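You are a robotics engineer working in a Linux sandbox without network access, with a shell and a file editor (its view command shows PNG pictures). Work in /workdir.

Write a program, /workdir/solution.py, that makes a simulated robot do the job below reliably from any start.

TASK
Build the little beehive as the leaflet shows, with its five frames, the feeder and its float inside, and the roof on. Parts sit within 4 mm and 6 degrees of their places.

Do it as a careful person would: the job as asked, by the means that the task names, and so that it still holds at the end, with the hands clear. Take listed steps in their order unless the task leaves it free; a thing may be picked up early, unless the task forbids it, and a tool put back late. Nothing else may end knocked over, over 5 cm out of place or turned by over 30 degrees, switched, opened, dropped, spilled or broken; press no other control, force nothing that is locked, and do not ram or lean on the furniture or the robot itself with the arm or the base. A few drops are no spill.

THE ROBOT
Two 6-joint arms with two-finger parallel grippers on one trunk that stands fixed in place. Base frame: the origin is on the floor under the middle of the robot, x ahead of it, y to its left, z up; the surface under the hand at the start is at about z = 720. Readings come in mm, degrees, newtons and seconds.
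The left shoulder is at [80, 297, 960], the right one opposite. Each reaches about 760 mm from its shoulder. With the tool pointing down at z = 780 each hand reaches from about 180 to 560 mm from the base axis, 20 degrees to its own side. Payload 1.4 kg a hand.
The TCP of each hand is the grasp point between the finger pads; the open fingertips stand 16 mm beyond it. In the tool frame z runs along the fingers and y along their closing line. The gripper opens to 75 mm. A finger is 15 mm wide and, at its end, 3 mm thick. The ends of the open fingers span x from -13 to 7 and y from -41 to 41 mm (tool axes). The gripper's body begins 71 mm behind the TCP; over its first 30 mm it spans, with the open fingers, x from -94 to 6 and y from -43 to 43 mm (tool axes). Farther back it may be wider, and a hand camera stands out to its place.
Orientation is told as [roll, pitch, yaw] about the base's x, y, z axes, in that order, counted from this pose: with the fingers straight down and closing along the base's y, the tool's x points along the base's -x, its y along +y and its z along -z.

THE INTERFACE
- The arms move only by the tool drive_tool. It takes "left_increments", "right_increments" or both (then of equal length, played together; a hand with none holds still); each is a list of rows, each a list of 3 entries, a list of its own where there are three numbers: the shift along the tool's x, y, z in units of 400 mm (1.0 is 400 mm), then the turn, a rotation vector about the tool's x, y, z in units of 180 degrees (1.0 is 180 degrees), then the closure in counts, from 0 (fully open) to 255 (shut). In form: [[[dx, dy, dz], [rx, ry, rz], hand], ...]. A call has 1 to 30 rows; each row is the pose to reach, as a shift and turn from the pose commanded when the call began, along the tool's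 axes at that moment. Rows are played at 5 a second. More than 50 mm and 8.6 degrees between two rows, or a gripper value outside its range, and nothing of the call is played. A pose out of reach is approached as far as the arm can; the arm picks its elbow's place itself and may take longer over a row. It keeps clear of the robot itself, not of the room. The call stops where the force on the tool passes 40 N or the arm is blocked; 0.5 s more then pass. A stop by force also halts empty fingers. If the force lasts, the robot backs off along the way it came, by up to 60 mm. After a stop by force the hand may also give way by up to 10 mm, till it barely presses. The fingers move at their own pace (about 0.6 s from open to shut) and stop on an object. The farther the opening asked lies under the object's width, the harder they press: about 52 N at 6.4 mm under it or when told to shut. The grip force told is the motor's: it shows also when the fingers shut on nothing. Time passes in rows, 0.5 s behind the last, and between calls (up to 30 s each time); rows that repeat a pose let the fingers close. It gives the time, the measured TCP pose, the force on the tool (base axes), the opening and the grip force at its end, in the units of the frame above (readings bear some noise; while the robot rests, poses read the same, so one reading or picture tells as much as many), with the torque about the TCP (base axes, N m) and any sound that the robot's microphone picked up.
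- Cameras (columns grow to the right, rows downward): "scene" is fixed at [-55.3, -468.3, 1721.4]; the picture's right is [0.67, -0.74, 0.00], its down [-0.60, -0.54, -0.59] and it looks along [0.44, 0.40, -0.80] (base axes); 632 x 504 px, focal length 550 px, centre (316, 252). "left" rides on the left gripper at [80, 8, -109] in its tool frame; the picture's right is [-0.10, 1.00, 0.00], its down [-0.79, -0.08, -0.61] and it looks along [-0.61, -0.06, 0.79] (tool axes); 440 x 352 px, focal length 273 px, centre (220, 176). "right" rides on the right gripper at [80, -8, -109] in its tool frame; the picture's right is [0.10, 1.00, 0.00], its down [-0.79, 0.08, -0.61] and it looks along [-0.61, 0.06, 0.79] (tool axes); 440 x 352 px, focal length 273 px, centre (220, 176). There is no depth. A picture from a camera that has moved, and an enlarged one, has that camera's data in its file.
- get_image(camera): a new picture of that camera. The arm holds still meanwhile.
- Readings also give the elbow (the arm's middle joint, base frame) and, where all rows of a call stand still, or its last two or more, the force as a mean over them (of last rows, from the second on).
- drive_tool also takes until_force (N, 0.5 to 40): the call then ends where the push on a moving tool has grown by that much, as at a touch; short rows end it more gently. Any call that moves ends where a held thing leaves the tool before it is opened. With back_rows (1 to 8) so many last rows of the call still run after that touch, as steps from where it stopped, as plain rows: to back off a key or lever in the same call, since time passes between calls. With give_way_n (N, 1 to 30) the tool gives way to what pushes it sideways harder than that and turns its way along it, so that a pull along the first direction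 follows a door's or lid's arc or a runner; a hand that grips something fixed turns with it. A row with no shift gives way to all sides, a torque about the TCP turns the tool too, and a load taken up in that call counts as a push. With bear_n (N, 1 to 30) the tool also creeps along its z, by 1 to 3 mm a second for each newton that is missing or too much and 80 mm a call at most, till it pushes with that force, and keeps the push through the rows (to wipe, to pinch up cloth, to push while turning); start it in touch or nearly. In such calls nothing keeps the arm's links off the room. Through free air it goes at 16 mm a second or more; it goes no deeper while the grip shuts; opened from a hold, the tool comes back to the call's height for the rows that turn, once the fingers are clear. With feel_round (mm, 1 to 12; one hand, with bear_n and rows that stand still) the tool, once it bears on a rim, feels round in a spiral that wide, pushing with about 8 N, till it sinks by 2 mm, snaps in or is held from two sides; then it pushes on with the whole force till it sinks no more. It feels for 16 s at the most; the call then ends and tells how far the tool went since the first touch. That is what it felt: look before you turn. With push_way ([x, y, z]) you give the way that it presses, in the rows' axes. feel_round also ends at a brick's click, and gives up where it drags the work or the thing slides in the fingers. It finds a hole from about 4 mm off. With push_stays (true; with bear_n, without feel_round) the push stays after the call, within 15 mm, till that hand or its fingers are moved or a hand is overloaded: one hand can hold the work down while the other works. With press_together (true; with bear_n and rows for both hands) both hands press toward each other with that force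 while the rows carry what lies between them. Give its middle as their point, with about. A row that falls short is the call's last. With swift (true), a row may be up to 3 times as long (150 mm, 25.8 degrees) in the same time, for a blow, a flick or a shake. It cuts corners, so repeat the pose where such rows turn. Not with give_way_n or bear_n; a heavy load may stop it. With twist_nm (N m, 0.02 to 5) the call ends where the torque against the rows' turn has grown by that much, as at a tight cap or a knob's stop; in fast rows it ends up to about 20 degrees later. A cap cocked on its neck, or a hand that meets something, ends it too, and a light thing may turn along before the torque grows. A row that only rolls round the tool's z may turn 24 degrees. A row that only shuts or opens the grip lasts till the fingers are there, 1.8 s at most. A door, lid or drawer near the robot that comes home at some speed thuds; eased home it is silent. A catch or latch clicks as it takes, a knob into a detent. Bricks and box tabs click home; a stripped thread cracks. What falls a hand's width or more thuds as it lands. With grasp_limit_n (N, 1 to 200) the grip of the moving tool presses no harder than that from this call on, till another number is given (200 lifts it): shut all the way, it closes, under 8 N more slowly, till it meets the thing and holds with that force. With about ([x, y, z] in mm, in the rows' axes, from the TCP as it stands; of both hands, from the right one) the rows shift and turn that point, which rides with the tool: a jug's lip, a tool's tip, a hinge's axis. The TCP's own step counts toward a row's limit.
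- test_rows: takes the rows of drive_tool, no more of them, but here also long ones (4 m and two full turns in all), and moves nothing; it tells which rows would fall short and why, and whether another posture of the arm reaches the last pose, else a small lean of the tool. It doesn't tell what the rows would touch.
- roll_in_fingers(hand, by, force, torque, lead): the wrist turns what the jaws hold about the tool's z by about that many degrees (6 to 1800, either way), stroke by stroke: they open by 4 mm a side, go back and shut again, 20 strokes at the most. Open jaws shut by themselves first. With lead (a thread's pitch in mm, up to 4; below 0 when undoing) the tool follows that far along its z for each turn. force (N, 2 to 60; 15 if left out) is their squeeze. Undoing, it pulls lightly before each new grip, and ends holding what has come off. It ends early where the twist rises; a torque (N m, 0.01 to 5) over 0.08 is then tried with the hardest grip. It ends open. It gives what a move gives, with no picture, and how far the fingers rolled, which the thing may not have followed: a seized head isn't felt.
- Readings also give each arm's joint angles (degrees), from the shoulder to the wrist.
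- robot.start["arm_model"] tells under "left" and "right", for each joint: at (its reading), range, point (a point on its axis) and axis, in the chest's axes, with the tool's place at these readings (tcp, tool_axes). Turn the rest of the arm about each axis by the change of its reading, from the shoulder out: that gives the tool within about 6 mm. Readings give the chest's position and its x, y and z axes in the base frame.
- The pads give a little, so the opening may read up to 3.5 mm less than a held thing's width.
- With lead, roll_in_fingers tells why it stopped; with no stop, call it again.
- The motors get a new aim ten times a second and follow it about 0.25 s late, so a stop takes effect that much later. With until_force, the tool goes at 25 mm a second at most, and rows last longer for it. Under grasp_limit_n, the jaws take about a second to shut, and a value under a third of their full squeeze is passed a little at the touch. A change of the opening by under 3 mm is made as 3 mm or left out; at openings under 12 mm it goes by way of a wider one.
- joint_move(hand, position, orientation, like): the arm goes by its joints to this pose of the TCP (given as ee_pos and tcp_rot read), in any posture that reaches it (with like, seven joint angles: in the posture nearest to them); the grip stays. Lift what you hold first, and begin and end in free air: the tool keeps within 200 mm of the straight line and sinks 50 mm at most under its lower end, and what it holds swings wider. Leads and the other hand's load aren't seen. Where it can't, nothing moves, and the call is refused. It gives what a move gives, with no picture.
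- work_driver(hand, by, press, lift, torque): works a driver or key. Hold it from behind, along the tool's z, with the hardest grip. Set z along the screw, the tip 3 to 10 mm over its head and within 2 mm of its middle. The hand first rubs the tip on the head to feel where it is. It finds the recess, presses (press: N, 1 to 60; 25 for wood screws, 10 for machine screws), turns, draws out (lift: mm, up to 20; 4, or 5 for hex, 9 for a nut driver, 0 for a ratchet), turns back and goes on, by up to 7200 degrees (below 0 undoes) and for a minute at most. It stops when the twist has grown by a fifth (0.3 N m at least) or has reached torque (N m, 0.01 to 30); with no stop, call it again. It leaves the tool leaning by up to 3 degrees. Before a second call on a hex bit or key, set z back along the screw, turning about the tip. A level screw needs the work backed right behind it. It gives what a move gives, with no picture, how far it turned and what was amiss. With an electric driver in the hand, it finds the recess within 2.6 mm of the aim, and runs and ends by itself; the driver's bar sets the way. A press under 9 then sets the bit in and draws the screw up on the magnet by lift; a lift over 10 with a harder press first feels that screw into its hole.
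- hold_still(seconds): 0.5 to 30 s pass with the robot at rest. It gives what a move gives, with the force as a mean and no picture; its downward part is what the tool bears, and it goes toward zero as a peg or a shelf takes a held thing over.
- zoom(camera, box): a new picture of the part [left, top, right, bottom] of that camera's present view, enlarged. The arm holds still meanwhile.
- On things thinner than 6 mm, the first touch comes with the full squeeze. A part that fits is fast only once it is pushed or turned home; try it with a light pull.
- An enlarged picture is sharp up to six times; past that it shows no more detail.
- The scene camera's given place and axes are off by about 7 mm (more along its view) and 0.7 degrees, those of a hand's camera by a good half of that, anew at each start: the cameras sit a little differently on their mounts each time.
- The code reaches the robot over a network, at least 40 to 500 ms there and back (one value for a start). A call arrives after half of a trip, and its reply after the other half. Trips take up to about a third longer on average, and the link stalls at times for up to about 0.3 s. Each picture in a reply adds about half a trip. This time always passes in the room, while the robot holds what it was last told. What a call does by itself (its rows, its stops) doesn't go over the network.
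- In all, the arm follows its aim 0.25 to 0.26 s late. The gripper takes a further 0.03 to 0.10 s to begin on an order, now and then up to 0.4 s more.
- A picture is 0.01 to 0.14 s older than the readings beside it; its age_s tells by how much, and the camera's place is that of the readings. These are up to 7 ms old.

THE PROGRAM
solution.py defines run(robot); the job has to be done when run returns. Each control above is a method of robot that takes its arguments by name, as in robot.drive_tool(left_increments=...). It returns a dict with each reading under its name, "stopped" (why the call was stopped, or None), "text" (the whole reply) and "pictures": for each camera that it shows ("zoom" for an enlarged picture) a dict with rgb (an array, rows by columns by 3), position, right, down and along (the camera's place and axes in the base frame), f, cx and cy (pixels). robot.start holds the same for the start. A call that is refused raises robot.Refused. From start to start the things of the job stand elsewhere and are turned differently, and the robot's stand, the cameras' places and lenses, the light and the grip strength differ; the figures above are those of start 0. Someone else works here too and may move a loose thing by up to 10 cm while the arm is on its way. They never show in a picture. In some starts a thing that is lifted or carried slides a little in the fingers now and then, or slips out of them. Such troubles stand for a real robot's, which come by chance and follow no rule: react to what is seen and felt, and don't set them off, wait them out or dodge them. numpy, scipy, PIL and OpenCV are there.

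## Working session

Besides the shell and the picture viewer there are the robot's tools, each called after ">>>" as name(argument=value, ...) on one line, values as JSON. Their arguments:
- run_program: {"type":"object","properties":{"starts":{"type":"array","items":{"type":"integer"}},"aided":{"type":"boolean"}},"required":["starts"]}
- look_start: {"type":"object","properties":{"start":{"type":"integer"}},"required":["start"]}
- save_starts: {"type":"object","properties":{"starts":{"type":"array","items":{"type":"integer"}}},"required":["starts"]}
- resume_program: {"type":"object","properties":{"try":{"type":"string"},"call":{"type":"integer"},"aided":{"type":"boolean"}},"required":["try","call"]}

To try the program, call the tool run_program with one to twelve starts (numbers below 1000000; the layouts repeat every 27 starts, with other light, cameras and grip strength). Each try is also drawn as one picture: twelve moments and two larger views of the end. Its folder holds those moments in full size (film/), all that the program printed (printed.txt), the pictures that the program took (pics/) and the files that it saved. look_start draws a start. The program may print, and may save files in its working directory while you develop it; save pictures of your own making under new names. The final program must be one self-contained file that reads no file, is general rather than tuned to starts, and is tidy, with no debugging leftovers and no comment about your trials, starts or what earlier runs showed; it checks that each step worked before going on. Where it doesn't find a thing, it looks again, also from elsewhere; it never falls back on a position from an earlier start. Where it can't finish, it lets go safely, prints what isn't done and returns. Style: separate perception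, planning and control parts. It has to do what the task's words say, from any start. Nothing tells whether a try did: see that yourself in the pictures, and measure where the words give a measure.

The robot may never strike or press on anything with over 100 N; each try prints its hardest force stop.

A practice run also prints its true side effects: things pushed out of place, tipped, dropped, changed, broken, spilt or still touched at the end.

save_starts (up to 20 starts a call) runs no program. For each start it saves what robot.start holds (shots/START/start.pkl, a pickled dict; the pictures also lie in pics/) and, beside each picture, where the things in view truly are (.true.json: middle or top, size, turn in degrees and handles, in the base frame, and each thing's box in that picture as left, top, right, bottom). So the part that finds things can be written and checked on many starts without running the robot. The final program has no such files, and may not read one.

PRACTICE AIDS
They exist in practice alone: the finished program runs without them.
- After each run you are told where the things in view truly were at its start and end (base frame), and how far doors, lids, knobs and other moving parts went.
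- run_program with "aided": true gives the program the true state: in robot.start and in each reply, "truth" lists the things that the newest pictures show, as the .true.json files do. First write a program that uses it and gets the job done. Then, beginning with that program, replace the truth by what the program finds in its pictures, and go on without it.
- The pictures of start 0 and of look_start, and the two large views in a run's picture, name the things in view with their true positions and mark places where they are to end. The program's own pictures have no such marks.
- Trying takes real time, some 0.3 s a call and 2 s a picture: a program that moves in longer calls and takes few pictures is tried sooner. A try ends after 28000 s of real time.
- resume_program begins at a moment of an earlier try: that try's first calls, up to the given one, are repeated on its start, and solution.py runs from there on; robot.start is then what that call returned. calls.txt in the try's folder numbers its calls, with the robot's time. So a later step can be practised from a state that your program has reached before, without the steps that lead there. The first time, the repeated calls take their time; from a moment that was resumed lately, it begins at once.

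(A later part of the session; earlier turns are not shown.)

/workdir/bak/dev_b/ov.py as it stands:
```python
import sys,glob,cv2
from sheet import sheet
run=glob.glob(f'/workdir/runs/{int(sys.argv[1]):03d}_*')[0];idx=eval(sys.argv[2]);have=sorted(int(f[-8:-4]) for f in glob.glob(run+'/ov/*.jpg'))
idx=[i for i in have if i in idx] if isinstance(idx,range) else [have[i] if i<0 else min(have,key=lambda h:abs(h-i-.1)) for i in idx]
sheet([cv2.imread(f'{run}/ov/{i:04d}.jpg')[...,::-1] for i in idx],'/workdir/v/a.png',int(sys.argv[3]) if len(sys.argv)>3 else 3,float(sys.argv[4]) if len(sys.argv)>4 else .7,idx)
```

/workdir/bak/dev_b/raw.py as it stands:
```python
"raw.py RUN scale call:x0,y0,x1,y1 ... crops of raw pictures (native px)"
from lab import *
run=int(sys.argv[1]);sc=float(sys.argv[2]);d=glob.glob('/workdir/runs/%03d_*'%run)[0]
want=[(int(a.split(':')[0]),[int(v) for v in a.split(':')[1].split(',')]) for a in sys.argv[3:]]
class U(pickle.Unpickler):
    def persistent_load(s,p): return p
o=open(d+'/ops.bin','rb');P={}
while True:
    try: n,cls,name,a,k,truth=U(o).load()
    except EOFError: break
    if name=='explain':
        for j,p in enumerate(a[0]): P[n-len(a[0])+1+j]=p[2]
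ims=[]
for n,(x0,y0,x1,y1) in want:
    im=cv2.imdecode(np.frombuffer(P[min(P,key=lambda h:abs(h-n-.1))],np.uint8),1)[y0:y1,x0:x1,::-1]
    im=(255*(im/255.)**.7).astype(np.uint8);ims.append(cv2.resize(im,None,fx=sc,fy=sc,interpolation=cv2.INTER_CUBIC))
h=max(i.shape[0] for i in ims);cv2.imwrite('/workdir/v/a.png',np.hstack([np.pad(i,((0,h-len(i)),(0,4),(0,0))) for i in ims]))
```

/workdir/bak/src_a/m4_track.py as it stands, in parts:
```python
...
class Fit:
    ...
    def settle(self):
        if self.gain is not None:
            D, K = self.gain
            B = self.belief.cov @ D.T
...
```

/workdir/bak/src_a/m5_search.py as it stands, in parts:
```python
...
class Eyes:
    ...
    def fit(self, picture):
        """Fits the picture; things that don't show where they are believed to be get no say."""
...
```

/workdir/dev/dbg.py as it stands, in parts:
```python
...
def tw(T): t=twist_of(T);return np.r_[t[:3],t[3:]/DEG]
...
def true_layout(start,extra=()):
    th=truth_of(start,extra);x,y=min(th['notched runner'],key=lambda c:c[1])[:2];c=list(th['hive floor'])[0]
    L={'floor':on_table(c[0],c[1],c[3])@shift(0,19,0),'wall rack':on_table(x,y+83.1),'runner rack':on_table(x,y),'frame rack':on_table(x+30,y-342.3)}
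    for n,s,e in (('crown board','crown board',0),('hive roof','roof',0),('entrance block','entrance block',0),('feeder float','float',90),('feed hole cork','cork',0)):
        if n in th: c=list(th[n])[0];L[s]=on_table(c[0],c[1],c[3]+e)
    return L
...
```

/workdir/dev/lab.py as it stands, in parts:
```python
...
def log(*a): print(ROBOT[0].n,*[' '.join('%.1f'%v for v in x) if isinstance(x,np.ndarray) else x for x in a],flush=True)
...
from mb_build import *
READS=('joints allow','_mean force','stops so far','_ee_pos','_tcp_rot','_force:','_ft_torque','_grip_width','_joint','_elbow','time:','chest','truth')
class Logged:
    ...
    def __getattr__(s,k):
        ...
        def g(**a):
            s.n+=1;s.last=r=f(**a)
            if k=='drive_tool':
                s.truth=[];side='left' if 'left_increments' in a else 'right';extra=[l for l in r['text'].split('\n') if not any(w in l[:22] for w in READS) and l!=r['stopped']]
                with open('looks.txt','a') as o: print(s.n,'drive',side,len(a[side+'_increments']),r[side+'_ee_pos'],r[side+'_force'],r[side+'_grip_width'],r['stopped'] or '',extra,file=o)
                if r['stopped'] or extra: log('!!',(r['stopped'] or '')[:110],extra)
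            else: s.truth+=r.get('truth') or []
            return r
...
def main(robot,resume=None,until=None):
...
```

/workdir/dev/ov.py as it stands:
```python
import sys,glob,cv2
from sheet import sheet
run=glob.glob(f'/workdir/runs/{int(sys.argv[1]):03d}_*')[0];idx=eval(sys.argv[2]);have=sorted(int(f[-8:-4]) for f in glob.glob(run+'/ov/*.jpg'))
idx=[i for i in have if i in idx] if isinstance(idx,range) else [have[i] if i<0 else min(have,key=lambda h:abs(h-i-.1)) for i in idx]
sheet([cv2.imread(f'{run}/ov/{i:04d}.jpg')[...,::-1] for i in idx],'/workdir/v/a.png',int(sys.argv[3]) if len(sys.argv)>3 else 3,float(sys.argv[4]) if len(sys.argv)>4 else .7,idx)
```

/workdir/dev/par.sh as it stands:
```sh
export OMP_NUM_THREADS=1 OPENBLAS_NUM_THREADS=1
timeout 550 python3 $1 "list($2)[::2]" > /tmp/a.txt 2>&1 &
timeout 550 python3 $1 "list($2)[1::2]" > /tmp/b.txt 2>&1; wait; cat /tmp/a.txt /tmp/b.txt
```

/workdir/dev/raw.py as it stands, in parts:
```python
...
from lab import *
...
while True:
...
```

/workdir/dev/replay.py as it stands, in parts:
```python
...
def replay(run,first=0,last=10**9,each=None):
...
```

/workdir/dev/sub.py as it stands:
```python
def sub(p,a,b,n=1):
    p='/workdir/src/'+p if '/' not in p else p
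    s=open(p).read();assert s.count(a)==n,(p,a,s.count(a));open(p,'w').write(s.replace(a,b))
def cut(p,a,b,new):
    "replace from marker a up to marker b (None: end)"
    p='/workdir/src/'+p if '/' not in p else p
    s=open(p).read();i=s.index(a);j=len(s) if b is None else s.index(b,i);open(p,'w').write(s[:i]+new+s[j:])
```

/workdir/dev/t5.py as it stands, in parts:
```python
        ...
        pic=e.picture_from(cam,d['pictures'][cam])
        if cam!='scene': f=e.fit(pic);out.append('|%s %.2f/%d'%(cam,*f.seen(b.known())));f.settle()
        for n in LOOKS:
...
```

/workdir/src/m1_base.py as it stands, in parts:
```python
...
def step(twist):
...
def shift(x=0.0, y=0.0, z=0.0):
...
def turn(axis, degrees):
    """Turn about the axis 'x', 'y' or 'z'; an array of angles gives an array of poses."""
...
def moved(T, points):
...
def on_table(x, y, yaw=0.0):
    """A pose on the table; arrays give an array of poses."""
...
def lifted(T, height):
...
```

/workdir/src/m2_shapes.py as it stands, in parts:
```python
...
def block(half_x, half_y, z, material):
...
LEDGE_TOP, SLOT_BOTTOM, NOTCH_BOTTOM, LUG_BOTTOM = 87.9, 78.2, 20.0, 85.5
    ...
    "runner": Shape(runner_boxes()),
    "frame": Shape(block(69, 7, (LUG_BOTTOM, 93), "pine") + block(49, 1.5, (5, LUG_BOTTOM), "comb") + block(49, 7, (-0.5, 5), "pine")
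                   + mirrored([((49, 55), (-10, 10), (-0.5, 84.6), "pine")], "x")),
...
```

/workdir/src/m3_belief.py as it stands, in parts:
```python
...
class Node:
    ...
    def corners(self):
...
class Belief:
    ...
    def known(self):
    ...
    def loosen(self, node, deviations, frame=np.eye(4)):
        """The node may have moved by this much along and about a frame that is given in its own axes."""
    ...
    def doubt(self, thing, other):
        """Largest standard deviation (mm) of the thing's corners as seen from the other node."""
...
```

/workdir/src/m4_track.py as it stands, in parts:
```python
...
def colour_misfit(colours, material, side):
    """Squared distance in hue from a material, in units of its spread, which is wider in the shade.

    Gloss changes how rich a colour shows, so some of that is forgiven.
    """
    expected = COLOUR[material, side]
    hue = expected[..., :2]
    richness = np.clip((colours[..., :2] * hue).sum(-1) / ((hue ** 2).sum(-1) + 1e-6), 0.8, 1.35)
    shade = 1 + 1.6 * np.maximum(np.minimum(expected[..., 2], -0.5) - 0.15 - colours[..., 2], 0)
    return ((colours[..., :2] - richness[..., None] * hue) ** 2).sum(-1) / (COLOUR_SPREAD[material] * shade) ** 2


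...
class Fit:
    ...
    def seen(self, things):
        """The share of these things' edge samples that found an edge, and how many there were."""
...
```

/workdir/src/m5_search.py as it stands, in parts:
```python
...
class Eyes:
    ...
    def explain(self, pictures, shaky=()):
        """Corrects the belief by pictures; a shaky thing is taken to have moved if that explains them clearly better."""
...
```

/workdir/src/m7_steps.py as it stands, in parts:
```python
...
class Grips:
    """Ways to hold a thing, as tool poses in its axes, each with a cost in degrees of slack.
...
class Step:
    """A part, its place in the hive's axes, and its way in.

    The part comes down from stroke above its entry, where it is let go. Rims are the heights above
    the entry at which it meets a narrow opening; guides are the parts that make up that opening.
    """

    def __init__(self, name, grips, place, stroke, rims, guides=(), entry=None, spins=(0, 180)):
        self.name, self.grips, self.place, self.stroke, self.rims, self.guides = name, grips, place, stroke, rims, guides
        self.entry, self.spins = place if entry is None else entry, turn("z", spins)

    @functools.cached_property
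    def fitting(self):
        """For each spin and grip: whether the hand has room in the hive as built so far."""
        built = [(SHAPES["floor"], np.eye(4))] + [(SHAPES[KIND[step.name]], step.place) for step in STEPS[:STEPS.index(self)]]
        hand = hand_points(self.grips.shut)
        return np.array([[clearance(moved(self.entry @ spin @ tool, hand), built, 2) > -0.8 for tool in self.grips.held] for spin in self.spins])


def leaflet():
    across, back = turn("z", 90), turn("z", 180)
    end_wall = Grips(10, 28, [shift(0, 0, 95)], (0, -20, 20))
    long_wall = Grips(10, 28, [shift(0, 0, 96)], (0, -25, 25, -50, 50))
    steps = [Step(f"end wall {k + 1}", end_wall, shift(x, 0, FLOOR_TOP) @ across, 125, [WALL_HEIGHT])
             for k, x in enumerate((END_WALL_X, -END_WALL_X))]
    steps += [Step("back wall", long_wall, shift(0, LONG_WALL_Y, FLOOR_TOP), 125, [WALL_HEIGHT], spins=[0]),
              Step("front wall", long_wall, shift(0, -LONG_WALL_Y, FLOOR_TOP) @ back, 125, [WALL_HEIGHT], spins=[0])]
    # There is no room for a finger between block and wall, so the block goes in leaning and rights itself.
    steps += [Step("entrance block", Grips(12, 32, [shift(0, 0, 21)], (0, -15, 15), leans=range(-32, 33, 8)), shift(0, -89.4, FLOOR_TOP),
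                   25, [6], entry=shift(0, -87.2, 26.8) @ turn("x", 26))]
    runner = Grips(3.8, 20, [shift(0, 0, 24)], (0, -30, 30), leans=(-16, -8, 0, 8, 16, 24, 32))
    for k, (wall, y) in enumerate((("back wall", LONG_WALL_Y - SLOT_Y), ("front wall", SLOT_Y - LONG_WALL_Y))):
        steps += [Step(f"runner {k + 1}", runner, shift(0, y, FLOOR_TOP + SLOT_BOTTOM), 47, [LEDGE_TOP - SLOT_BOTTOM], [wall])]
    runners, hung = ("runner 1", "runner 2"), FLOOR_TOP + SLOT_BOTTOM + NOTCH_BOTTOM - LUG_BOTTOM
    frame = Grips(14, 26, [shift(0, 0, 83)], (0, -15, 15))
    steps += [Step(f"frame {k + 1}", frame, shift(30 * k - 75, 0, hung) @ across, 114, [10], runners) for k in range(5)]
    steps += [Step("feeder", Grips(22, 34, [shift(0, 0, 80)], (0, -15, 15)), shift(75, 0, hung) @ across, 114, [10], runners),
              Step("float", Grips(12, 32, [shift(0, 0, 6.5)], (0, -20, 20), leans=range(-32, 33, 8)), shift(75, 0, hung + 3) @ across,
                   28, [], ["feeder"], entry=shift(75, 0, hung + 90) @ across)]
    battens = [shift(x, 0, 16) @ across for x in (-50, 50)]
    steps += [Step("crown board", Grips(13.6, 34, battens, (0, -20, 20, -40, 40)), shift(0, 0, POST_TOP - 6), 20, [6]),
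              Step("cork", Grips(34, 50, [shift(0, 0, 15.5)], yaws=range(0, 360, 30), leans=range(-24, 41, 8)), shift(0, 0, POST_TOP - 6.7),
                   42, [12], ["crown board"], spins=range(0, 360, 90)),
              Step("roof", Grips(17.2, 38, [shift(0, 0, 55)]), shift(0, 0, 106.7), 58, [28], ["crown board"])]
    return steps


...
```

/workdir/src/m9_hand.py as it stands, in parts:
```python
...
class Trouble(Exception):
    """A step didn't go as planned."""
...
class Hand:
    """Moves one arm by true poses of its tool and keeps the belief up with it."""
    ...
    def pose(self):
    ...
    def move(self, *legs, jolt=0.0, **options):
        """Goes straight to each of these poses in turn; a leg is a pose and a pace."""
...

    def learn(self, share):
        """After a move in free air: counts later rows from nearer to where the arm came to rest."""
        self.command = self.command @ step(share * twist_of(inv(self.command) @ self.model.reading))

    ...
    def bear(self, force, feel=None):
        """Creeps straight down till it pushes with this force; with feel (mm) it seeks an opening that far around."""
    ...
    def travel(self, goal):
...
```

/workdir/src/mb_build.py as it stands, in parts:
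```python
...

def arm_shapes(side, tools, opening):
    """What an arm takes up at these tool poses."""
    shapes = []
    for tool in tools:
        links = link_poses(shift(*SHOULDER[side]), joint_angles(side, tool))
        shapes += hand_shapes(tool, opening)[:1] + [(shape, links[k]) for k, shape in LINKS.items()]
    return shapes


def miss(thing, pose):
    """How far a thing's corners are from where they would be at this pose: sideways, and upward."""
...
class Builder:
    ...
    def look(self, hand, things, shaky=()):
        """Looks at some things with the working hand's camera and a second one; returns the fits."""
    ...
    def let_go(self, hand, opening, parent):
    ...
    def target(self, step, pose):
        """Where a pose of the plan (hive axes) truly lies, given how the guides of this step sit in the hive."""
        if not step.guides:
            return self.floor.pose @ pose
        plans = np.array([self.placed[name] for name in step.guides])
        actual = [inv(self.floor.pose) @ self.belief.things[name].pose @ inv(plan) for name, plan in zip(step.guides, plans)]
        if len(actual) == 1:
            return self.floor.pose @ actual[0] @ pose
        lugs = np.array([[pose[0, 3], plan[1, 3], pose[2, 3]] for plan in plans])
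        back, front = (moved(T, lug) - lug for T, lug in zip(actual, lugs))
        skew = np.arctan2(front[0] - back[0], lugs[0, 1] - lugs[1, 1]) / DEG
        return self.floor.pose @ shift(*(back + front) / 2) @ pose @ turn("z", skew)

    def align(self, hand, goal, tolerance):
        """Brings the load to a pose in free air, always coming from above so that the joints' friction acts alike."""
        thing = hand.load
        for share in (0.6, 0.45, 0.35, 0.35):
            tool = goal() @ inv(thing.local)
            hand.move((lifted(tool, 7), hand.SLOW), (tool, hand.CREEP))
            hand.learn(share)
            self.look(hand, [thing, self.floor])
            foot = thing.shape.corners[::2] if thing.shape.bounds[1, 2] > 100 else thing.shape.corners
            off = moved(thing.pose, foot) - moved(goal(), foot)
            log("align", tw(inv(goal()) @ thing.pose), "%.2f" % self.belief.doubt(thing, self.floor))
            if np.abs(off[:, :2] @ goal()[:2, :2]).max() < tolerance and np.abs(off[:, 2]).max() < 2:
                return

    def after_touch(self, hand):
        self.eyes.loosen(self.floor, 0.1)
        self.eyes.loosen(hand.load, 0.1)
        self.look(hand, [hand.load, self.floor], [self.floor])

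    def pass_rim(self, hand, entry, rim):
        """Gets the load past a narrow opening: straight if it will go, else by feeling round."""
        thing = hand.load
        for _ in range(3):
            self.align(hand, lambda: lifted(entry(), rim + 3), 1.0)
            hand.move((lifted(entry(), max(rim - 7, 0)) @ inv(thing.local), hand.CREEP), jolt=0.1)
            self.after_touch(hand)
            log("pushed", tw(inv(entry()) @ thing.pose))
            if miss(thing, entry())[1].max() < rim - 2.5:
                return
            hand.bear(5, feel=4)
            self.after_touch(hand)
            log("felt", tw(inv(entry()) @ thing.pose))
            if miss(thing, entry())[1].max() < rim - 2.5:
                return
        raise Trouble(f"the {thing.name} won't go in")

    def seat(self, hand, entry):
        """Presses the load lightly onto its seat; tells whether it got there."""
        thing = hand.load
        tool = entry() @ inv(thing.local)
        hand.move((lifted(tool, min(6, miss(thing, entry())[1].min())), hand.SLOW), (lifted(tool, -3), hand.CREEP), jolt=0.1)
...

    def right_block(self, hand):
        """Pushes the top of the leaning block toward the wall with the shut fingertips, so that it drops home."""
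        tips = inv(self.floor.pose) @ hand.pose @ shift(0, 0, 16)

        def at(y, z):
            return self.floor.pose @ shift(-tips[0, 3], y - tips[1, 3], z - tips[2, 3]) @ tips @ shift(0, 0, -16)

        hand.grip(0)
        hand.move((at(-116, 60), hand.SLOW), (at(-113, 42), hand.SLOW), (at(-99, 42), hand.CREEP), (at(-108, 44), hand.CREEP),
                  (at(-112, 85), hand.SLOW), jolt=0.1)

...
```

```bash
cd /workdir/dev; python3 - <<'E'
from sub import *
sub('m2_shapes.py','block(49, 7, (-0.5, 5), "pine")','block(49, 7, (-0.5, 6), "pine")')
sub('m2_shapes.py','block(49, 1.5, (5, LUG_BOTTOM)','block(49, 1.5, (6, LUG_BOTTOM)')
sub('/workdir/dev/t5.py',"f=e.fit(pic);out.append('|%s %.2f/%d'%(cam,*f.seen(b.known())));f.settle()","f=e.explain([pic]);out.append('|%s %.2f/%d'%(cam,*f.seen(b.known())))")
E
bash par.sh t5.py "range(14)" | sort -n | cut -c1-220; sed -i 's/0.8, 1.35)/0.9, 1.35)/' ../src/m4_track.py; echo; bash par.sh t5.py "range(14)" | sort -n | cut -c1-220
```

```text
0 2s |left 0.87/177 |right 0.00/0 MISSING ['frame rack', 'roof', 'runner rack', 'crown board', 'entrance block', 'float', 'cork']
1 5s |left 0.83/437 |right 0.82/148 MISSING ['runner rack', 'entrance block', 'float', 'cork']
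2 2s |left 0.78/225 |right 0.00/0 MISSING ['frame rack', 'roof', 'runner rack', 'crown board', 'entrance block', 'float', 'cork']
3 5s |left 0.83/508 |right 0.80/238 MISSING ['entrance block', 'cork']
4 5s |left 0.86/617 |right 0.73/55 MISSING ['entrance block', 'float', 'cork']
5 6s |left 0.88/367 !!floor(9,-179) |right 0.59/47 MISSING ['frame rack', 'roof', 'runner rack', 'crown board', 'entrance block', 'float', 'cork']
6 10s |left 0.85/601 |right 0.78/196 MISSING ['crown board', 'entrance block', 'float', 'cork']
7 7s |left 0.85/274 |right 0.74/59 MISSING ['floor', 'roof', 'runner rack', 'crown board', 'entrance block', 'float', 'cork']
8 8s |left 0.00/0 |right 0.83/551 MISSING ['roof', 'runner rack', 'crown board', 'entrance block', 'float', 'cork']
9 5s |left 0.80/266 |right 0.00/0 MISSING ['frame rack', 'roof', 'runner rack', 'crown board', 'entrance block', 'float', 'cork']
10 5s |left 0.79/377 |right 0.78/195 MISSING ['runner rack', 'entrance block', 'float', 'cork']
11 12s |left 0.77/243 |right 0.59/59 MISSING ['floor', 'roof', 'runner rack', 'crown board', 'entrance block', 'float', 'cork']
12 7s |left 0.89/87 |right 0.81/236 MISSING ['runner rack', 'entrance block', 'float', 'cork']
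13 4s |left 0.83/302 |right 0.87/121 MISSING ['roof', 'runner rack', 'crown board', 'entrance block', 'float', 'cork']

0 2s |left 0.87/172 |right 0.00/0 MISSING ['frame rack', 'roof', 'runner rack', 'crown board', 'entrance block', 'float', 'cork']
1 5s |left 0.82/437 |right 0.82/142 MISSING ['runner rack', 'entrance block', 'float', 'cork']
2 2s |left 0.81/76 |right 0.00/0 MISSING ['frame rack', 'roof', 'runner rack', 'crown board', 'entrance block', 'float', 'cork']
3 5s |left 0.79/531 |right 0.76/244 MISSING ['entrance block', 'cork']
4 5s |left 0.86/617 |right 0.72/55 MISSING ['entrance block', 'float', 'cork']
5 6s |left 0.86/370 !!floor(8,-179) |right 0.62/37 MISSING ['frame rack', 'roof', 'runner rack', 'crown board', 'entrance block', 'float', 'cork']
6 11s |left 0.83/599 |right 0.75/203 MISSING ['crown board', 'entrance block', 'float', 'cork']
7 7s |left 0.84/273 |right 0.56/190 MISSING ['floor', 'roof', 'runner rack', 'crown board', 'entrance block', 'float', 'cork']
8 8s |left 0.00/0 |right 0.83/544 MISSING ['roof', 'runner rack', 'crown board', 'entrance block', 'float', 'cork']
9 5s |left 0.77/264 |right 0.00/0 MISSING ['frame rack', 'roof', 'runner rack', 'crown board', 'entrance block', 'float', 'cork']
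10 4s |left 0.77/374 |right 0.77/69 MISSING ['runner rack', 'entrance block', 'float', 'cork']
11 12s |left 0.72/245 |right 0.57/284 MISSING ['floor', 'roof', 'runner rack', 'crown board', 'entrance block', 'float', 'cork']
12 6s |left 0.89/87 |right 0.79/237 MISSING ['runner rack', 'entrance block', 'float', 'cork']
13 4s |left 0.83/303 |right 0.86/117 MISSING ['roof', 'runner rack', 'crown board', 'entrance block', 'float', 'cork']
```

```bash
cd /workdir/dev; sed -i 's/0.9, 1.35)/0.8, 1.35)/' ../src/m4_track.py; python3 - <<'E'
from sub import *
sub('mb_build.py','''def arm_shapes(''','''class Jammed(Trouble):
    """The load has caught on something."""


def arm_shapes(''')
sub('mb_build.py','''        return self.floor.pose @ shift(*(back + front) / 2) @ pose @ turn("z", skew)''','''        return self.floor.pose @ shift(*(back + front) * (0.5, 0, 0.5)) @ pose @ turn("z", skew)''')
cut('mb_build.py','    def align(self','    def right_block(','''    def align(self, hand, goal, tolerance):
        """Brings the load to a pose in free air, always coming from above so that the joints' friction acts alike."""
        thing = hand.load
        for share in (0.6, 0.45, 0.35, 0.35):
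            tool = goal() @ inv(thing.local)
            if not hand.lower(tool):
                raise Jammed(f"the {thing.name} has caught on something")
            hand.learn(share)
            self.look(hand, [thing, self.floor], [thing, self.floor])
            foot = thing.shape.corners[::2] if thing.shape.bounds[1, 2] > 100 else thing.shape.corners
            off = moved(thing.pose, foot) - moved(goal(), foot)
            log("align", tw(inv(goal()) @ thing.pose), "%.2f" % self.belief.doubt(thing, self.floor))
            if np.abs(off[:, :2] @ goal()[:2, :2]).max() < tolerance and np.abs(off[:, 2]).max() < 2:
                return

    def after_touch(self, hand):
        self.eyes.loosen(self.floor, 0.1)
        self.eyes.loosen(hand.load, 0.1)
        self.look(hand, [hand.load, self.floor], [self.floor, hand.load])

    def pass_rim(self, hand, entry, rim, tolerance):
        """Gets the load past a narrow opening: straight if it will go, else by feeling round."""
        thing = hand.load
        for _ in range(2):
            self.align(hand, lambda: lifted(entry(), rim + 3), tolerance)
            hand.move((lifted(entry(), max(rim - 7, 0)) @ inv(thing.local), hand.CREEP), jolt=0.1)
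            self.after_touch(hand)
            log("pushed", tw(inv(entry()) @ thing.pose))
            if miss(thing, entry())[1].max() < rim - 2.5:
                return
            hand.bear(5, feel=4)
            self.after_touch(hand)
            log("felt", tw(inv(entry()) @ thing.pose))
            if miss(thing, entry())[1].max() < rim - 2.5:
                return
        raise Jammed(f"the {thing.name} won't go in")

    def seat(self, hand, entry):
        """Sets the load down on its seat, pressing only if it doesn't get there by itself."""
        thing = hand.load
        if miss(thing, entry())[1].min() > 12:
            self.align(hand, lambda: lifted(entry(), 4), 1.4)
        hand.move((lifted(entry(), -1.5) @ inv(thing.local), hand.CREEP), jolt=0.1)
        for force in (5, 9, 14, 0):
            self.after_touch(hand)
            log("down", tw(inv(entry()) @ thing.pose))
            if miss(thing, entry())[1].mean() < 2:
                return
            if force:
                hand.bear(force, feel=3)
        raise Jammed(f"the {thing.name} won't go home")

    def hover(self, hand, pose):
        """Holds the load still above its entry and makes sure of where both are."""
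        thing = hand.load
        hand.move((pose @ inv(thing.local), hand.CREEP))
        hand.learn(0.6)
        self.eyes.loosen(thing, 0.25)
        self.eyes.loosen(self.floor, 0.25)
        self.look(hand, [thing, self.floor], [thing, self.floor])

    def set_in(self, hand, step, spin):
        thing = hand.load

        def entry():
            return self.target(step, step.entry) @ spin

        hand.travel(entry() @ shift(0, 0, step.stroke) @ inv(thing.local))
        for attempt in range(3):
            self.hover(hand, entry() @ shift(0, 0, step.stroke - 4))
            try:
                for rim, tolerance in step.rims:
                    self.pass_rim(hand, entry, rim, tolerance)
                if step.entry is step.place:
                    self.seat(hand, entry)
                elif not step.rims:
                    self.align(hand, entry, 1.0)
                return self.let_go(hand, step.grips.width + (4 if "runner" in step.name or "block" in step.name else 9), self.floor)
            except Jammed as trouble:
                print(trouble)
                hand.move((lifted(hand.pose, step.stroke - miss(thing, entry())[1].mean()), hand.SLOW), jolt=0.1)
        raise Trouble(f"the {thing.name} won't go in")

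''')
sub('m9_hand.py','''    def learn(self''','''    def lower(self, tool):
        """Comes down to a pose from above, ending at a touch if the way is long; tells whether it got there."""
        guard = {"until_force": 12} if self.pose[2, 3] - tool[2, 3] > 14 else {}
        stopped = self.move((lifted(tool, 7), self.SLOW), (tool, self.CREEP), **guard)
        return not stopped and self.pose[2, 3] - tool[2, 3] < 10

    def learn(self''')
sub('m7_steps.py','125, [WALL_HEIGHT]','125, [(WALL_HEIGHT, 1)]',3)
sub('m7_steps.py','25, [6], entry','25, [(6, 1)], entry')
sub('m7_steps.py','[LEDGE_TOP - SLOT_BOTTOM]','[(LEDGE_TOP - SLOT_BOTTOM, 1)]')
sub('m7_steps.py','114, [10], runners','114, hanging, runners',2)
sub('m7_steps.py','''    frame = Grips(14''','''    hanging = [(FLOOR_TOP + LEDGE_TOP - hung, 2), (10, 1)]
    frame = Grips(14''')
sub('m7_steps.py','20, [6])','20, [(6, 1.2)])')
sub('m7_steps.py','42, [12], [','42, [(12, 1)], [')
sub('m7_steps.py','58, [28], [','58, [(28, 1.5)], [')
sub('m7_steps.py','''Rims are the heights above
    the entry at which it meets a narrow opening; guides''','''Rims are the heights above the entry
    at which it meets a narrow opening, each with how exactly it must stand there; guides''')
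sub('/workdir/dev/lab.py',"READS=('joints allow','_mean force','stops so far',","READS=('joints allow','_mean force','stops so far','joints al',")
sub('/workdir/dev/lab.py',"not any(w in l[:22] for w in READS)","not any(w in l[:26] for w in READS)")
E
cat > ../solution.py <<'E'
import sys; sys.path.insert(0,'/workdir/dev')
from lab import *
def run(robot): main(robot,resume=(21,444))
E
```

```text
(no output)
```

>>> resume_program(try="021_start9", call=444, aided=true)

```text
start 9: the program crashed; ended at 1130 s after 248 calls; force stops 0; side effects: hv roof is still touched; picture: runs/022_start9/film.png
truly, at the start (base frame, mm): hive floor middle [514.0, 162.0, 785.0], turned 105.0 degrees; hive end wall middle [475.0, 530.0, 785.0], turned -90.0 degrees; hive end wall middle [475.0, 493.0, 785.0], turned -90.0 degrees; hive front wall middle [475.0, 449.0, 785.0], turned 0.0 degrees; hive back wall middle [475.0, 396.0, 785.0], turned 0.0 degrees; notched runner middle [475.0, 353.0, 743.0], turned 0.0 degrees; notched runner middle [475.0, 320.0, 743.0], turned 0.0 degrees; comb frame middle [505.0, -22.0, 774.0], turned -90.0 degrees; comb frame middle [505.0, -62.0, 774.0], turned -90.0 degrees; comb frame middle [505.0, -102.0, 774.0], turned -90.0 degrees; comb frame middle [505.0, -142.0, 774.0], turned -90.0 degrees; comb frame middle [505.0, -182.0, 774.0], turned -90.0 degrees; syrup feeder middle [505.0, -222.0, 774.0], turned -90.0 degrees; entrance block middle [321.0, 479.0, 735.0], turned -152.0 degrees; crown board middle [415.0, 715.0, 734.0], turned 37.0 degrees; hive roof middle [551.0, -419.0, 754.0], turned 47.0 degrees
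truly, at the end (base frame, mm): hive floor middle [349.0, 126.0, 785.0], turned -104.0 degrees; hive end wall middle [344.0, 18.0, 792.0], turned -104.0 degrees; hive front wall middle [301.0, 139.0, 792.0], turned 76.0 degrees; entrance block middle [284.0, 142.0, 750.0], turned 76.0 degrees; crown board middle [367.0, 119.0, 859.0], turned 76.0 degrees; feed hole cork middle [367.0, 119.0, 858.0], turned -164.0 degrees; hive roof middle [364.0, 114.0, 896.0], turned 75.0 degrees
down -0.6 0.0 4.4 -0.5 -0.2 -1.4
612 !!  ['the right tool went since the first touch: [0.0, 0.2, -1.0]']
614 down -0.4 -1.2 4.2 -1.2 0.0 -1.3
615 !!  ['the right tool went since the first touch: [0.0, 0.5, -0.6]']
617 down -0.6 0.1 4.2 -0.3 -0.0 -1.1
the roof won't go home
624 align -0.5 2.6 -1.6 0.5 0.5 0.3 0.40
627 moved roof 0.65/454 -> 0.82/459
627 align -0.8 1.3 -1.8 0.0 0.4 -0.1 0.42
630 align -0.1 -1.3 0.4 -0.1 -0.1 -0.2 0.37
633 align -0.3 -1.2 -0.2 -0.1 -0.0 -0.3 0.36
636 pushed 0.6 -2.0 22.6 -0.3 -0.1 -0.3
639 align 1.1 -0.4 1.8 0.1 0.1 -0.2 0.40
642 align 1.2 -0.4 1.0 -0.1 -0.1 -0.1 0.37
645 align 1.3 -0.3 0.9 -0.1 -0.1 -0.0 0.35
648 down 1.3 -0.5 4.8 -0.1 -0.1 0.1
649 !!  ['the right tool went since the first touch: [-2.7, -1.8, -0.6]']
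651 down -0.7 -0.8 3.6 -1.1 0.6 -0.7
652 !!  ['the right tool went since the first touch: [-0.1, 2.0, -1.0]']
654 down 1.4 0.6 3.8 -0.4 0.7 0.1
655 !!  ['the right tool went since the first touch: [0.1, 0.5, -0.2]']
657 down 1.5 0.5 3.6 -0.3 0.8 -0.7
the roof won't go home
664 align -0.4 0.1 -0.3 0.2 0.4 -0.4 0.41
667 pushed 0.2 -0.0 21.8 0.1 0.1 -0.4
670 align 0.6 -0.5 0.2 0.1 0.2 -0.4 0.41
673 align 2.0 0.9 0.3 0.4 0.0 0.1 0.38
676 align 1.9 0.3 -0.0 0.2 -0.3 0.1 0.36
679 align 0.3 0.2 -0.0 0.3 -0.0 0.1 0.35
682 down 1.9 -0.7 4.0 0.0 0.1 0.1
683 !!  ['the right tool went since the first touch: [-4.9, 0.0, 0.9]']
685 down 0.1 -1.2 4.6 -2.6 0.7 -1.1
686 !!  ['the right tool went since the first touch: [-0.2, 0.5, -2.4]']
688 down 0.9 -1.6 3.6 -1.5 1.2 -1.6
689 !!  ['the right tool went since the first touch: [0.6, 0.7, -1.8]']
691 down 1.8 -2.4 2.5 -0.8 1.3 -2.0
the roof won't go home
Traceback (most recent call last):
  File "solution.py", line 3, in run
    def run(robot): main(robot,resume=(21,444))
                    ~~~~^^^^^^^^^^^^^^^^^^^^^^^
  File "/workdir/dev/lab.py", line 82, in main
    B.do(k)
    ~~~~^^^
  File "/workdir/src/mb_build.py", line 313, in do
    return self.install(STEPS[k])
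           ~~~~~~~~~~~~^^^^^^^^^^
  File "/workdir/src/mb_build.py", line 246, in install
    self.set_in(hand, step, spin)
    ~~~~~~~~~~~^^^^^^^^^^^^^^^^^^
  File "/workdir/src/mb_build.py", line 213, in set_in
    raise Trouble(f"the {thing.name} won't go in")
m9_hand.Trouble: the roof won't go in
```

```bash
cd /workdir; head -62 runs/022_start9/printed.txt | cut -c1-140; ls runs/022_start9 runs/022_start9/film
```

```text
444 == feeder t=0
444 plan feeder right 7
450 reach feeder 0.5 -0.4 -0.4 0.1 -0.1 -0.0
453 in hand 21.4 0.2 0.1 -0.2 0.3 -0.0 0.1
460 align -0.6 1.9 3.2 0.4 0.1 0.2 0.19
463 align -1.5 -1.1 -2.1 -0.1 0.2 0.1 0.17
466 align -0.7 0.9 2.2 0.2 0.1 0.1 0.15
469 align -1.5 -1.0 -0.8 -0.1 0.2 0.1 0.15
472 pushed -0.5 -0.2 68.4 0.1 0.0 0.1
475 align 0.6 1.4 1.8 0.3 -0.2 0.1 0.22
478 align 0.8 1.4 0.8 0.4 -0.2 0.1 0.19
481 align 0.6 0.4 0.1 -0.0 -0.1 0.0 0.17
484 pushed 0.9 -0.4 2.1 -0.1 -0.2 -0.0
487 down 1.5 0.0 1.4 0.1 -0.3 -0.1
491 placed 1.5 -0.9 0.2 0.1 -0.2 -1.7 0.78/176
491 == float t=73
491 plan float left 17
500 reach float -0.4 0.4 -1.0 -0.2 -0.1 -0.2
503 in hand 10.6 1.0 -0.2 0.6 -0.1 -0.4 -0.1
510 align -0.5 -0.2 -0.0 0.1 0.6 0.2 0.21
514 placed -3.5 0.1 1.8 0.1 0.8 -1.3 0.73/19
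514 == crown board t=109
514 site 1 442.4 155.5 -98.11368060320096 []
514 plan crown board left 10
521 reach crown board 1.0 0.5 0.1 -0.0 0.1 -0.3
524 in hand 13.4 0.9 0.1 0.9 0.0 0.1 -0.0
531 align -0.8 1.1 1.4 0.1 0.2 -0.1 0.35
534 align 0.2 -0.3 -0.7 0.0 0.2 0.1 0.33
537 pushed 1.0 -0.4 1.4 -0.0 -0.1 0.1
540 down 1.1 -0.3 1.4 -0.1 -0.1 0.2
544 placed 1.7 -0.3 0.7 -0.1 -0.1 0.2 0.91/663
544 == cork t=163
544 plan cork left 85
551 reach cork -0.7 0.3 -1.2 -0.0 0.4 0.2
554 in hand 32.6 0.6 0.1 0.6 -0.0 0.7 0.0
561 align -0.3 -0.6 1.2 0.4 0.3 0.1 0.47
564 pushed -0.7 0.5 5.2 0.4 -0.2 0.3
567 down -0.7 0.3 0.8 -0.2 -0.2 0.2
571 placed 0.7 -0.2 1.9 -0.5 -0.0 0.6 0.92/48
571 == roof t=207
571 plan roof right 7
579 reach roof -0.3 -0.1 -0.1 -0.1 -0.0 0.1
582 in hand 17.9 -2.7 0.4 1.8 0.2 -0.0 0.2
590 align -1.9 2.9 -3.7 0.2 0.8 0.2 0.42
593 align -2.0 1.2 -3.4 0.2 0.5 -0.1 0.39
596 align -0.9 -0.4 0.6 -0.0 0.3 -0.2 0.37
599 pushed -0.7 -0.4 21.2 -0.2 0.0 -0.1
602 align 0.7 -1.3 3.6 -0.3 -0.2 -0.1 0.40
605 align -0.2 -0.5 0.7 -0.0 0.2 -0.1 0.37
608 down 0.6 -0.7 4.9 -0.1 -0.4 0.2
609 !!  ['the right tool went since the first touch: [-2.3, -0.7, -0.6]']
611 down -0.6 0.0 4.4 -0.5 -0.2 -1.4
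612 !!  ['the right tool went since the first touch: [0.0, 0.2, -1.0]']
614 down -0.4 -1.2 4.2 -1.2 0.0 -1.3
615 !!  ['the right tool went since the first touch: [0.0, 0.5, -0.6]']
617 down -0.6 0.1 4.2 -0.3 -0.0 -1.1
the roof won't go home
624 align -0.5 2.6 -1.6 0.5 0.5 0.3 0.40
627 moved roof 0.65/454 -> 0.82/459
627 align -0.8 1.3 -1.8 0.0 0.4 -0.1 0.42
630 align -0.1 -1.3 0.4 -0.1 -0.1 -0.2 0.37
633 align -0.3 -1.2 -0.2 -0.1 -0.0 -0.3 0.36
runs/022_start9:
calls.txt
cp444.pkl
cp491.pkl
cp514.pkl
cp544.pkl
cp571.pkl
film
film.png
looks.txt
ops.bin
ov
pics
printed.txt
solution.py

runs/022_start9/film:
00_0s.png
01_36s.png
02_78s.png
03_114s.png
04_175s.png
05_252s.png
06_396s.png
07_545s.png
08_710s.png
09_834s.png
10_978s.png
11_1130s.png
```

View /workdir/runs/022_start9/film.png

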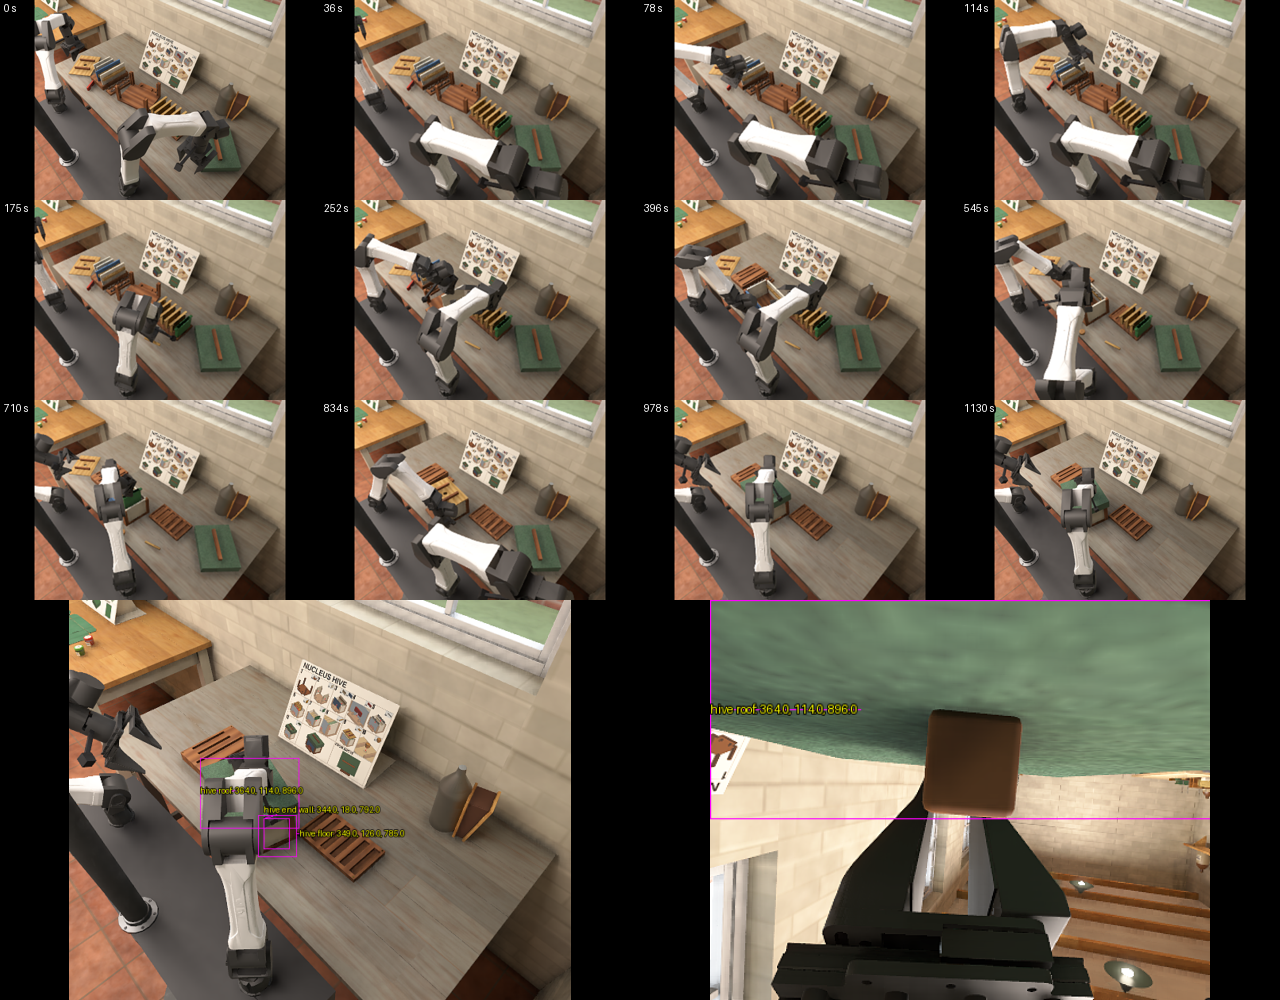

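```bash
cd /workdir/dev; cat > /tmp/t.py <<'E'
import sys;sys.path.insert(0,'/workdir/dev')
from replay import *
os.chdir('/tmp')
def each(B,n,s,truth):
    if n in (491,510,514,540,544,567,571,596,599,605,608,611,617,648,682):
        d={(u['name'],tuple(u['centre']),u['yaw'],u['tilt'],tuple(u['size']),tuple(u['foot_top_z'])) for u in truth}
        F=[u for u in truth if u['name']=='hive floor'][0];T=on_table(*F['centre'][:2],F['yaw'])@shift(0,19.1,0)
        for u in sorted(d):
            if n==491 or u[0] in('feeder float','crown board','feed hole cork','hive roof') and u[1][2]>740: print(n,u[0],moved(inv(T),u[1]).round(1),(u[2]-F['yaw']+180)%360-180,u[3:])
replay(22,444,700,each=each)
E
OMP_NUM_THREADS=1 python3 /tmp/t.py &  OMP_NUM_THREADS=1 python3 geo.py 22:444:620 roof "crown board" cork float 2>&1 | cut -c1-130 > /tmp/g.txt; wait; cat /tmp/g.txt;  OMP_NUM_THREADS=1 python3 ov.py 22 "[509,513,514,531,560,561,571,590,596]" 3 0.7
```

```text
491 comb frame [45.1  1.7 74. ] -1.0 (0, (20.0, 138.0, 93.0), (748.0, 841.0))
491 comb frame [15.9  1.7 74. ] -1.0 (0, (20.0, 138.0, 93.0), (748.0, 841.0))
491 comb frame [-14.2   1.5  74. ] -1.0 (0, (20.0, 138.0, 93.0), (748.0, 841.0))
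491 comb frame [-44.4   1.4  74. ] -1.0 (0, (20.0, 138.0, 93.0), (748.0, 841.0))
491 comb frame [-73.5   1.3  74. ] -1.0 (0, (20.0, 138.0, 93.0), (748.0, 841.0))
491 crown board [-568.4  -35.6   14. ] 133.0 (0, (232.0, 172.0, 28.0), (720.0, 748.0))
491 entrance block [  0.  -86.5  30. ] -180.0 (0, (80.0, 12.0, 30.0), (735.0, 765.0))
491 feeder float [317.8 -39.    6. ] 113.0 (0, (12.0, 96.0, 12.0), (720.0, 732.0))
491 hive back wall [ 1.7 69.6 72. ] 0.0 (0, (198.0, 23.0, 115.0), (735.0, 850.0))
491 hive end wall [105.4   2.   72. ] 0.0 (0, (10.0, 138.0, 115.0), (735.0, 850.0))
491 hive end wall [-106.7    0.9   72. ] 0.0 (0, (10.0, 138.0, 115.0), (735.0, 850.0))
491 hive floor [  0.  -19.1  65. ] 0.0 (0, (234.0, 212.0, 130.0), (720.0, 850.0))
491 hive front wall [ -0.7 -69.5  72. ] -180.0 (0, (198.0, 23.0, 115.0), (735.0, 850.0))
491 notched runner [ -0.3 -64.4 108. ] 0.0 (0, (180.0, 4.0, 30.0), (813.0, 843.0))
491 notched runner [  2.4  63.6 108. ] -180.0 (4, (180.0, 4.0, 30.0), (813.0, 843.0))
491 syrup feeder [76.2  2.  74. ] -1.0 (0, (22.0, 138.0, 93.0), (748.0, 841.0))
510 feeder float [ 76.2   2.  124. ] 179.0 (1, (12.0, 96.0, 12.0), (838.0, 851.0))
514 feeder float [75.9  5.  38. ] 179.0 (0, (12.0, 96.0, 12.0), (752.0, 764.0))
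540 crown board [ -1.   -0.1 139. ] -179.0 (0, (232.0, 172.0, 28.0), (845.0, 873.0))
544 crown board [ -1.   -0.1 139. ] -179.0 (0, (232.0, 172.0, 28.0), (845.0, 873.0))
567 crown board [ -1.   -0.1 139. ] -179.0 (0, (232.0, 172.0, 28.0), (845.0, 873.0))
567 feed hole cork [  0.   0. 138.] -59.0 (1, (34.0, 34.0, 24.0), (846.0, 870.0))
571 crown board [ -1.   -0.1 139. ] -179.0 (0, (232.0, 172.0, 28.0), (845.0, 873.0))
571 feed hole cork [  0.   0. 138.] -59.0 (0, (34.0, 34.0, 24.0), (846.0, 870.0))
596 crown board [ -1.   -0.1 139. ] -179.0 (0, (232.0, 172.0, 28.0), (845.0, 873.0))
596 feed hole cork [  0.   0. 138.] -59.0 (0, (34.0, 34.0, 24.0), (846.0, 870.0))
596 hive roof [ -0.1   1.  174. ] -179.0 (0, (254.0, 194.0, 68.0), (860.0, 929.0))
599 crown board [ -1.   -0.1 139. ] -179.0 (0, (232.0, 172.0, 28.0), (845.0, 873.0))
599 feed hole cork [  0.   0. 138.] -59.0 (0, (34.0, 34.0, 24.0), (846.0, 870.0))
599 hive roof [ -0.1   1.  164. ] -179.0 (0, (254.0, 194.0, 68.0), (849.0, 918.0))
605 crown board [ -1.1   0.9 139. ] -179.0 (0, (232.0, 172.0, 28.0), (845.0, 873.0))
605 feed hole cork [  0.   0. 138.] -59.0 (0, (34.0, 34.0, 24.0), (846.0, 870.0))
605 hive roof [ -1.1   0.9 147. ] -180.0 (0, (254.0, 194.0, 68.0), (833.0, 901.0))
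608 crown board [ -1.1   0.9 139. ] -179.0 (0, (232.0, 172.0, 28.0), (845.0, 873.0))
608 feed hole cork [  0.   0. 138.] -59.0 (0, (34.0, 34.0, 24.0), (846.0, 870.0))
608 hive roof [ -2.2   1.8 147. ] -179.0 (0, (254.0, 194.0, 68.0), (833.0, 901.0))
611 crown board [ -1.1   0.9 139. ] -179.0 (0, (232.0, 172.0, 28.0), (845.0, 873.0))
611 feed hole cork [ -1.   -0.1 138. ] -59.0 (0, (34.0, 34.0, 24.0), (846.0, 870.0))
611 hive roof [ -1.   -0.1 147. ] 179.0 (0, (254.0, 194.0, 68.0), (833.0, 901.0))
617 crown board [ -1.   -0.1 139. ] -180.0 (0, (232.0, 172.0, 28.0), (845.0, 873.0))
617 feed hole cork [  0.   0. 138.] -59.0 (0, (34.0, 34.0, 24.0), (846.0, 870.0))
617 hive roof [  0.   0. 147.] 179.0 (0, (254.0, 194.0, 68.0), (833.0, 901.0))
627 moved roof 0.66/458 -> 0.83/458
648 crown board [  1.3   0.3 139. ] -180.0 (0, (232.0, 172.0, 28.0), (845.0, 873.0))
648 feed hole cork [  1.3   0.3 138. ] -59.0 (0, (34.0, 34.0, 24.0), (846.0, 870.0))
648 hive roof [ -1.9   1.8 147. ] -180.0 (0, (254.0, 194.0, 68.0), (833.0, 901.0))
682 crown board [  0.3   0.1 139. ] -180.0 (0, (232.0, 172.0, 28.0), (845.0, 873.0))
682 feed hole cork [  1.3   0.3 138. ] -59.0 (0, (34.0, 34.0, 24.0), (846.0, 870.0))
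682 hive roof [ -1.8   0.8 147. ] -180.0 (0, (254.0, 194.0, 68.0), (833.0, 901.0))
crown board  [-43.2   0.   11. ] y n 171/5 m 0.89 d [0.1 0.  0.7] sd [0.1 1.5 0.4]
roof         [-0.  96.9  0.1] x n 271/5 m 0.80 d [ 0.  -0.7  0.5] sd [1.5 0.9 1.2]
roof         [126.8  96.8  24.7] z n 84/11 m 0.88 d [ 0.2 -0.5 -0. ] sd [0.2 0.4 1.5]
roof         [-83.4  -0.   68.4] y n 47/8 m 0.47 d [-0.2  0.  -0. ] sd [0.4 1.5 0.2]
roof         [-83.4  -8.5  58.9] z n 41/5 m 0.38 d [-1.2 -0.4 -0. ] sd [1.1 0.1 1.5]
roof         [-83.4   8.5  58.9] z n 59/8 m 0.34 d [-0.3  0.3  0. ] sd [0.6 0.2 1.5]
```

View /workdir/v/a.png

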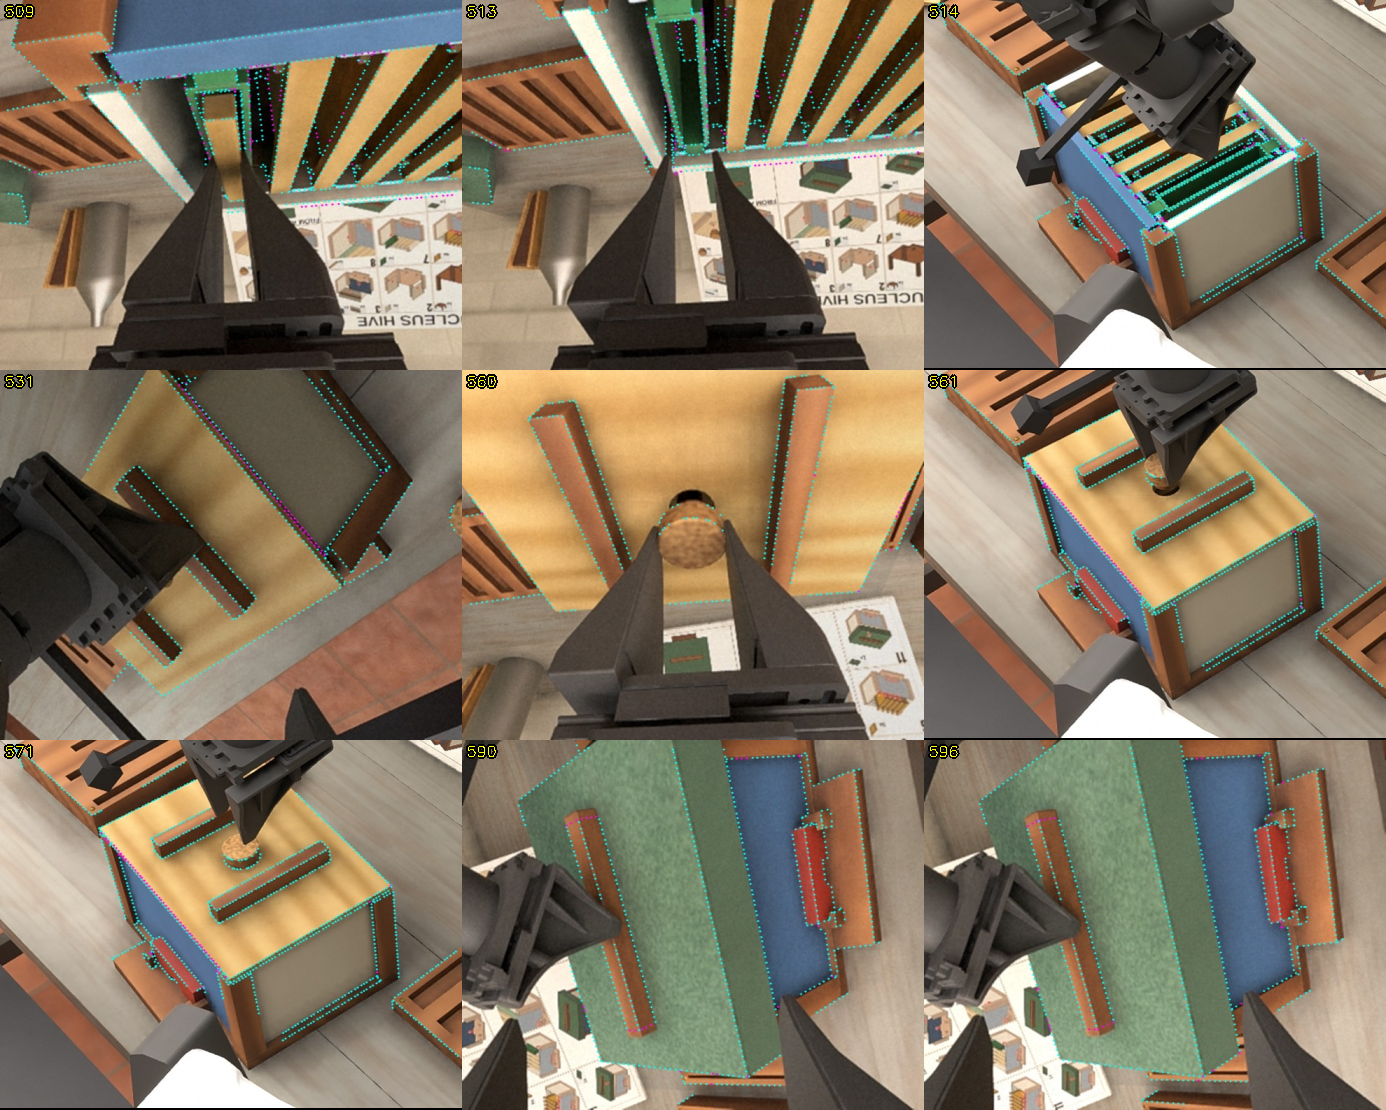

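```bash
cd /workdir/dev; OMP_NUM_THREADS=1 python3 raw.py 22 5 571:200,80,260,135 561:190,70,260,135 550:170,90,270,200 596:70,50,130,110 596:130,240,200,300
```

```text
(no output)
```

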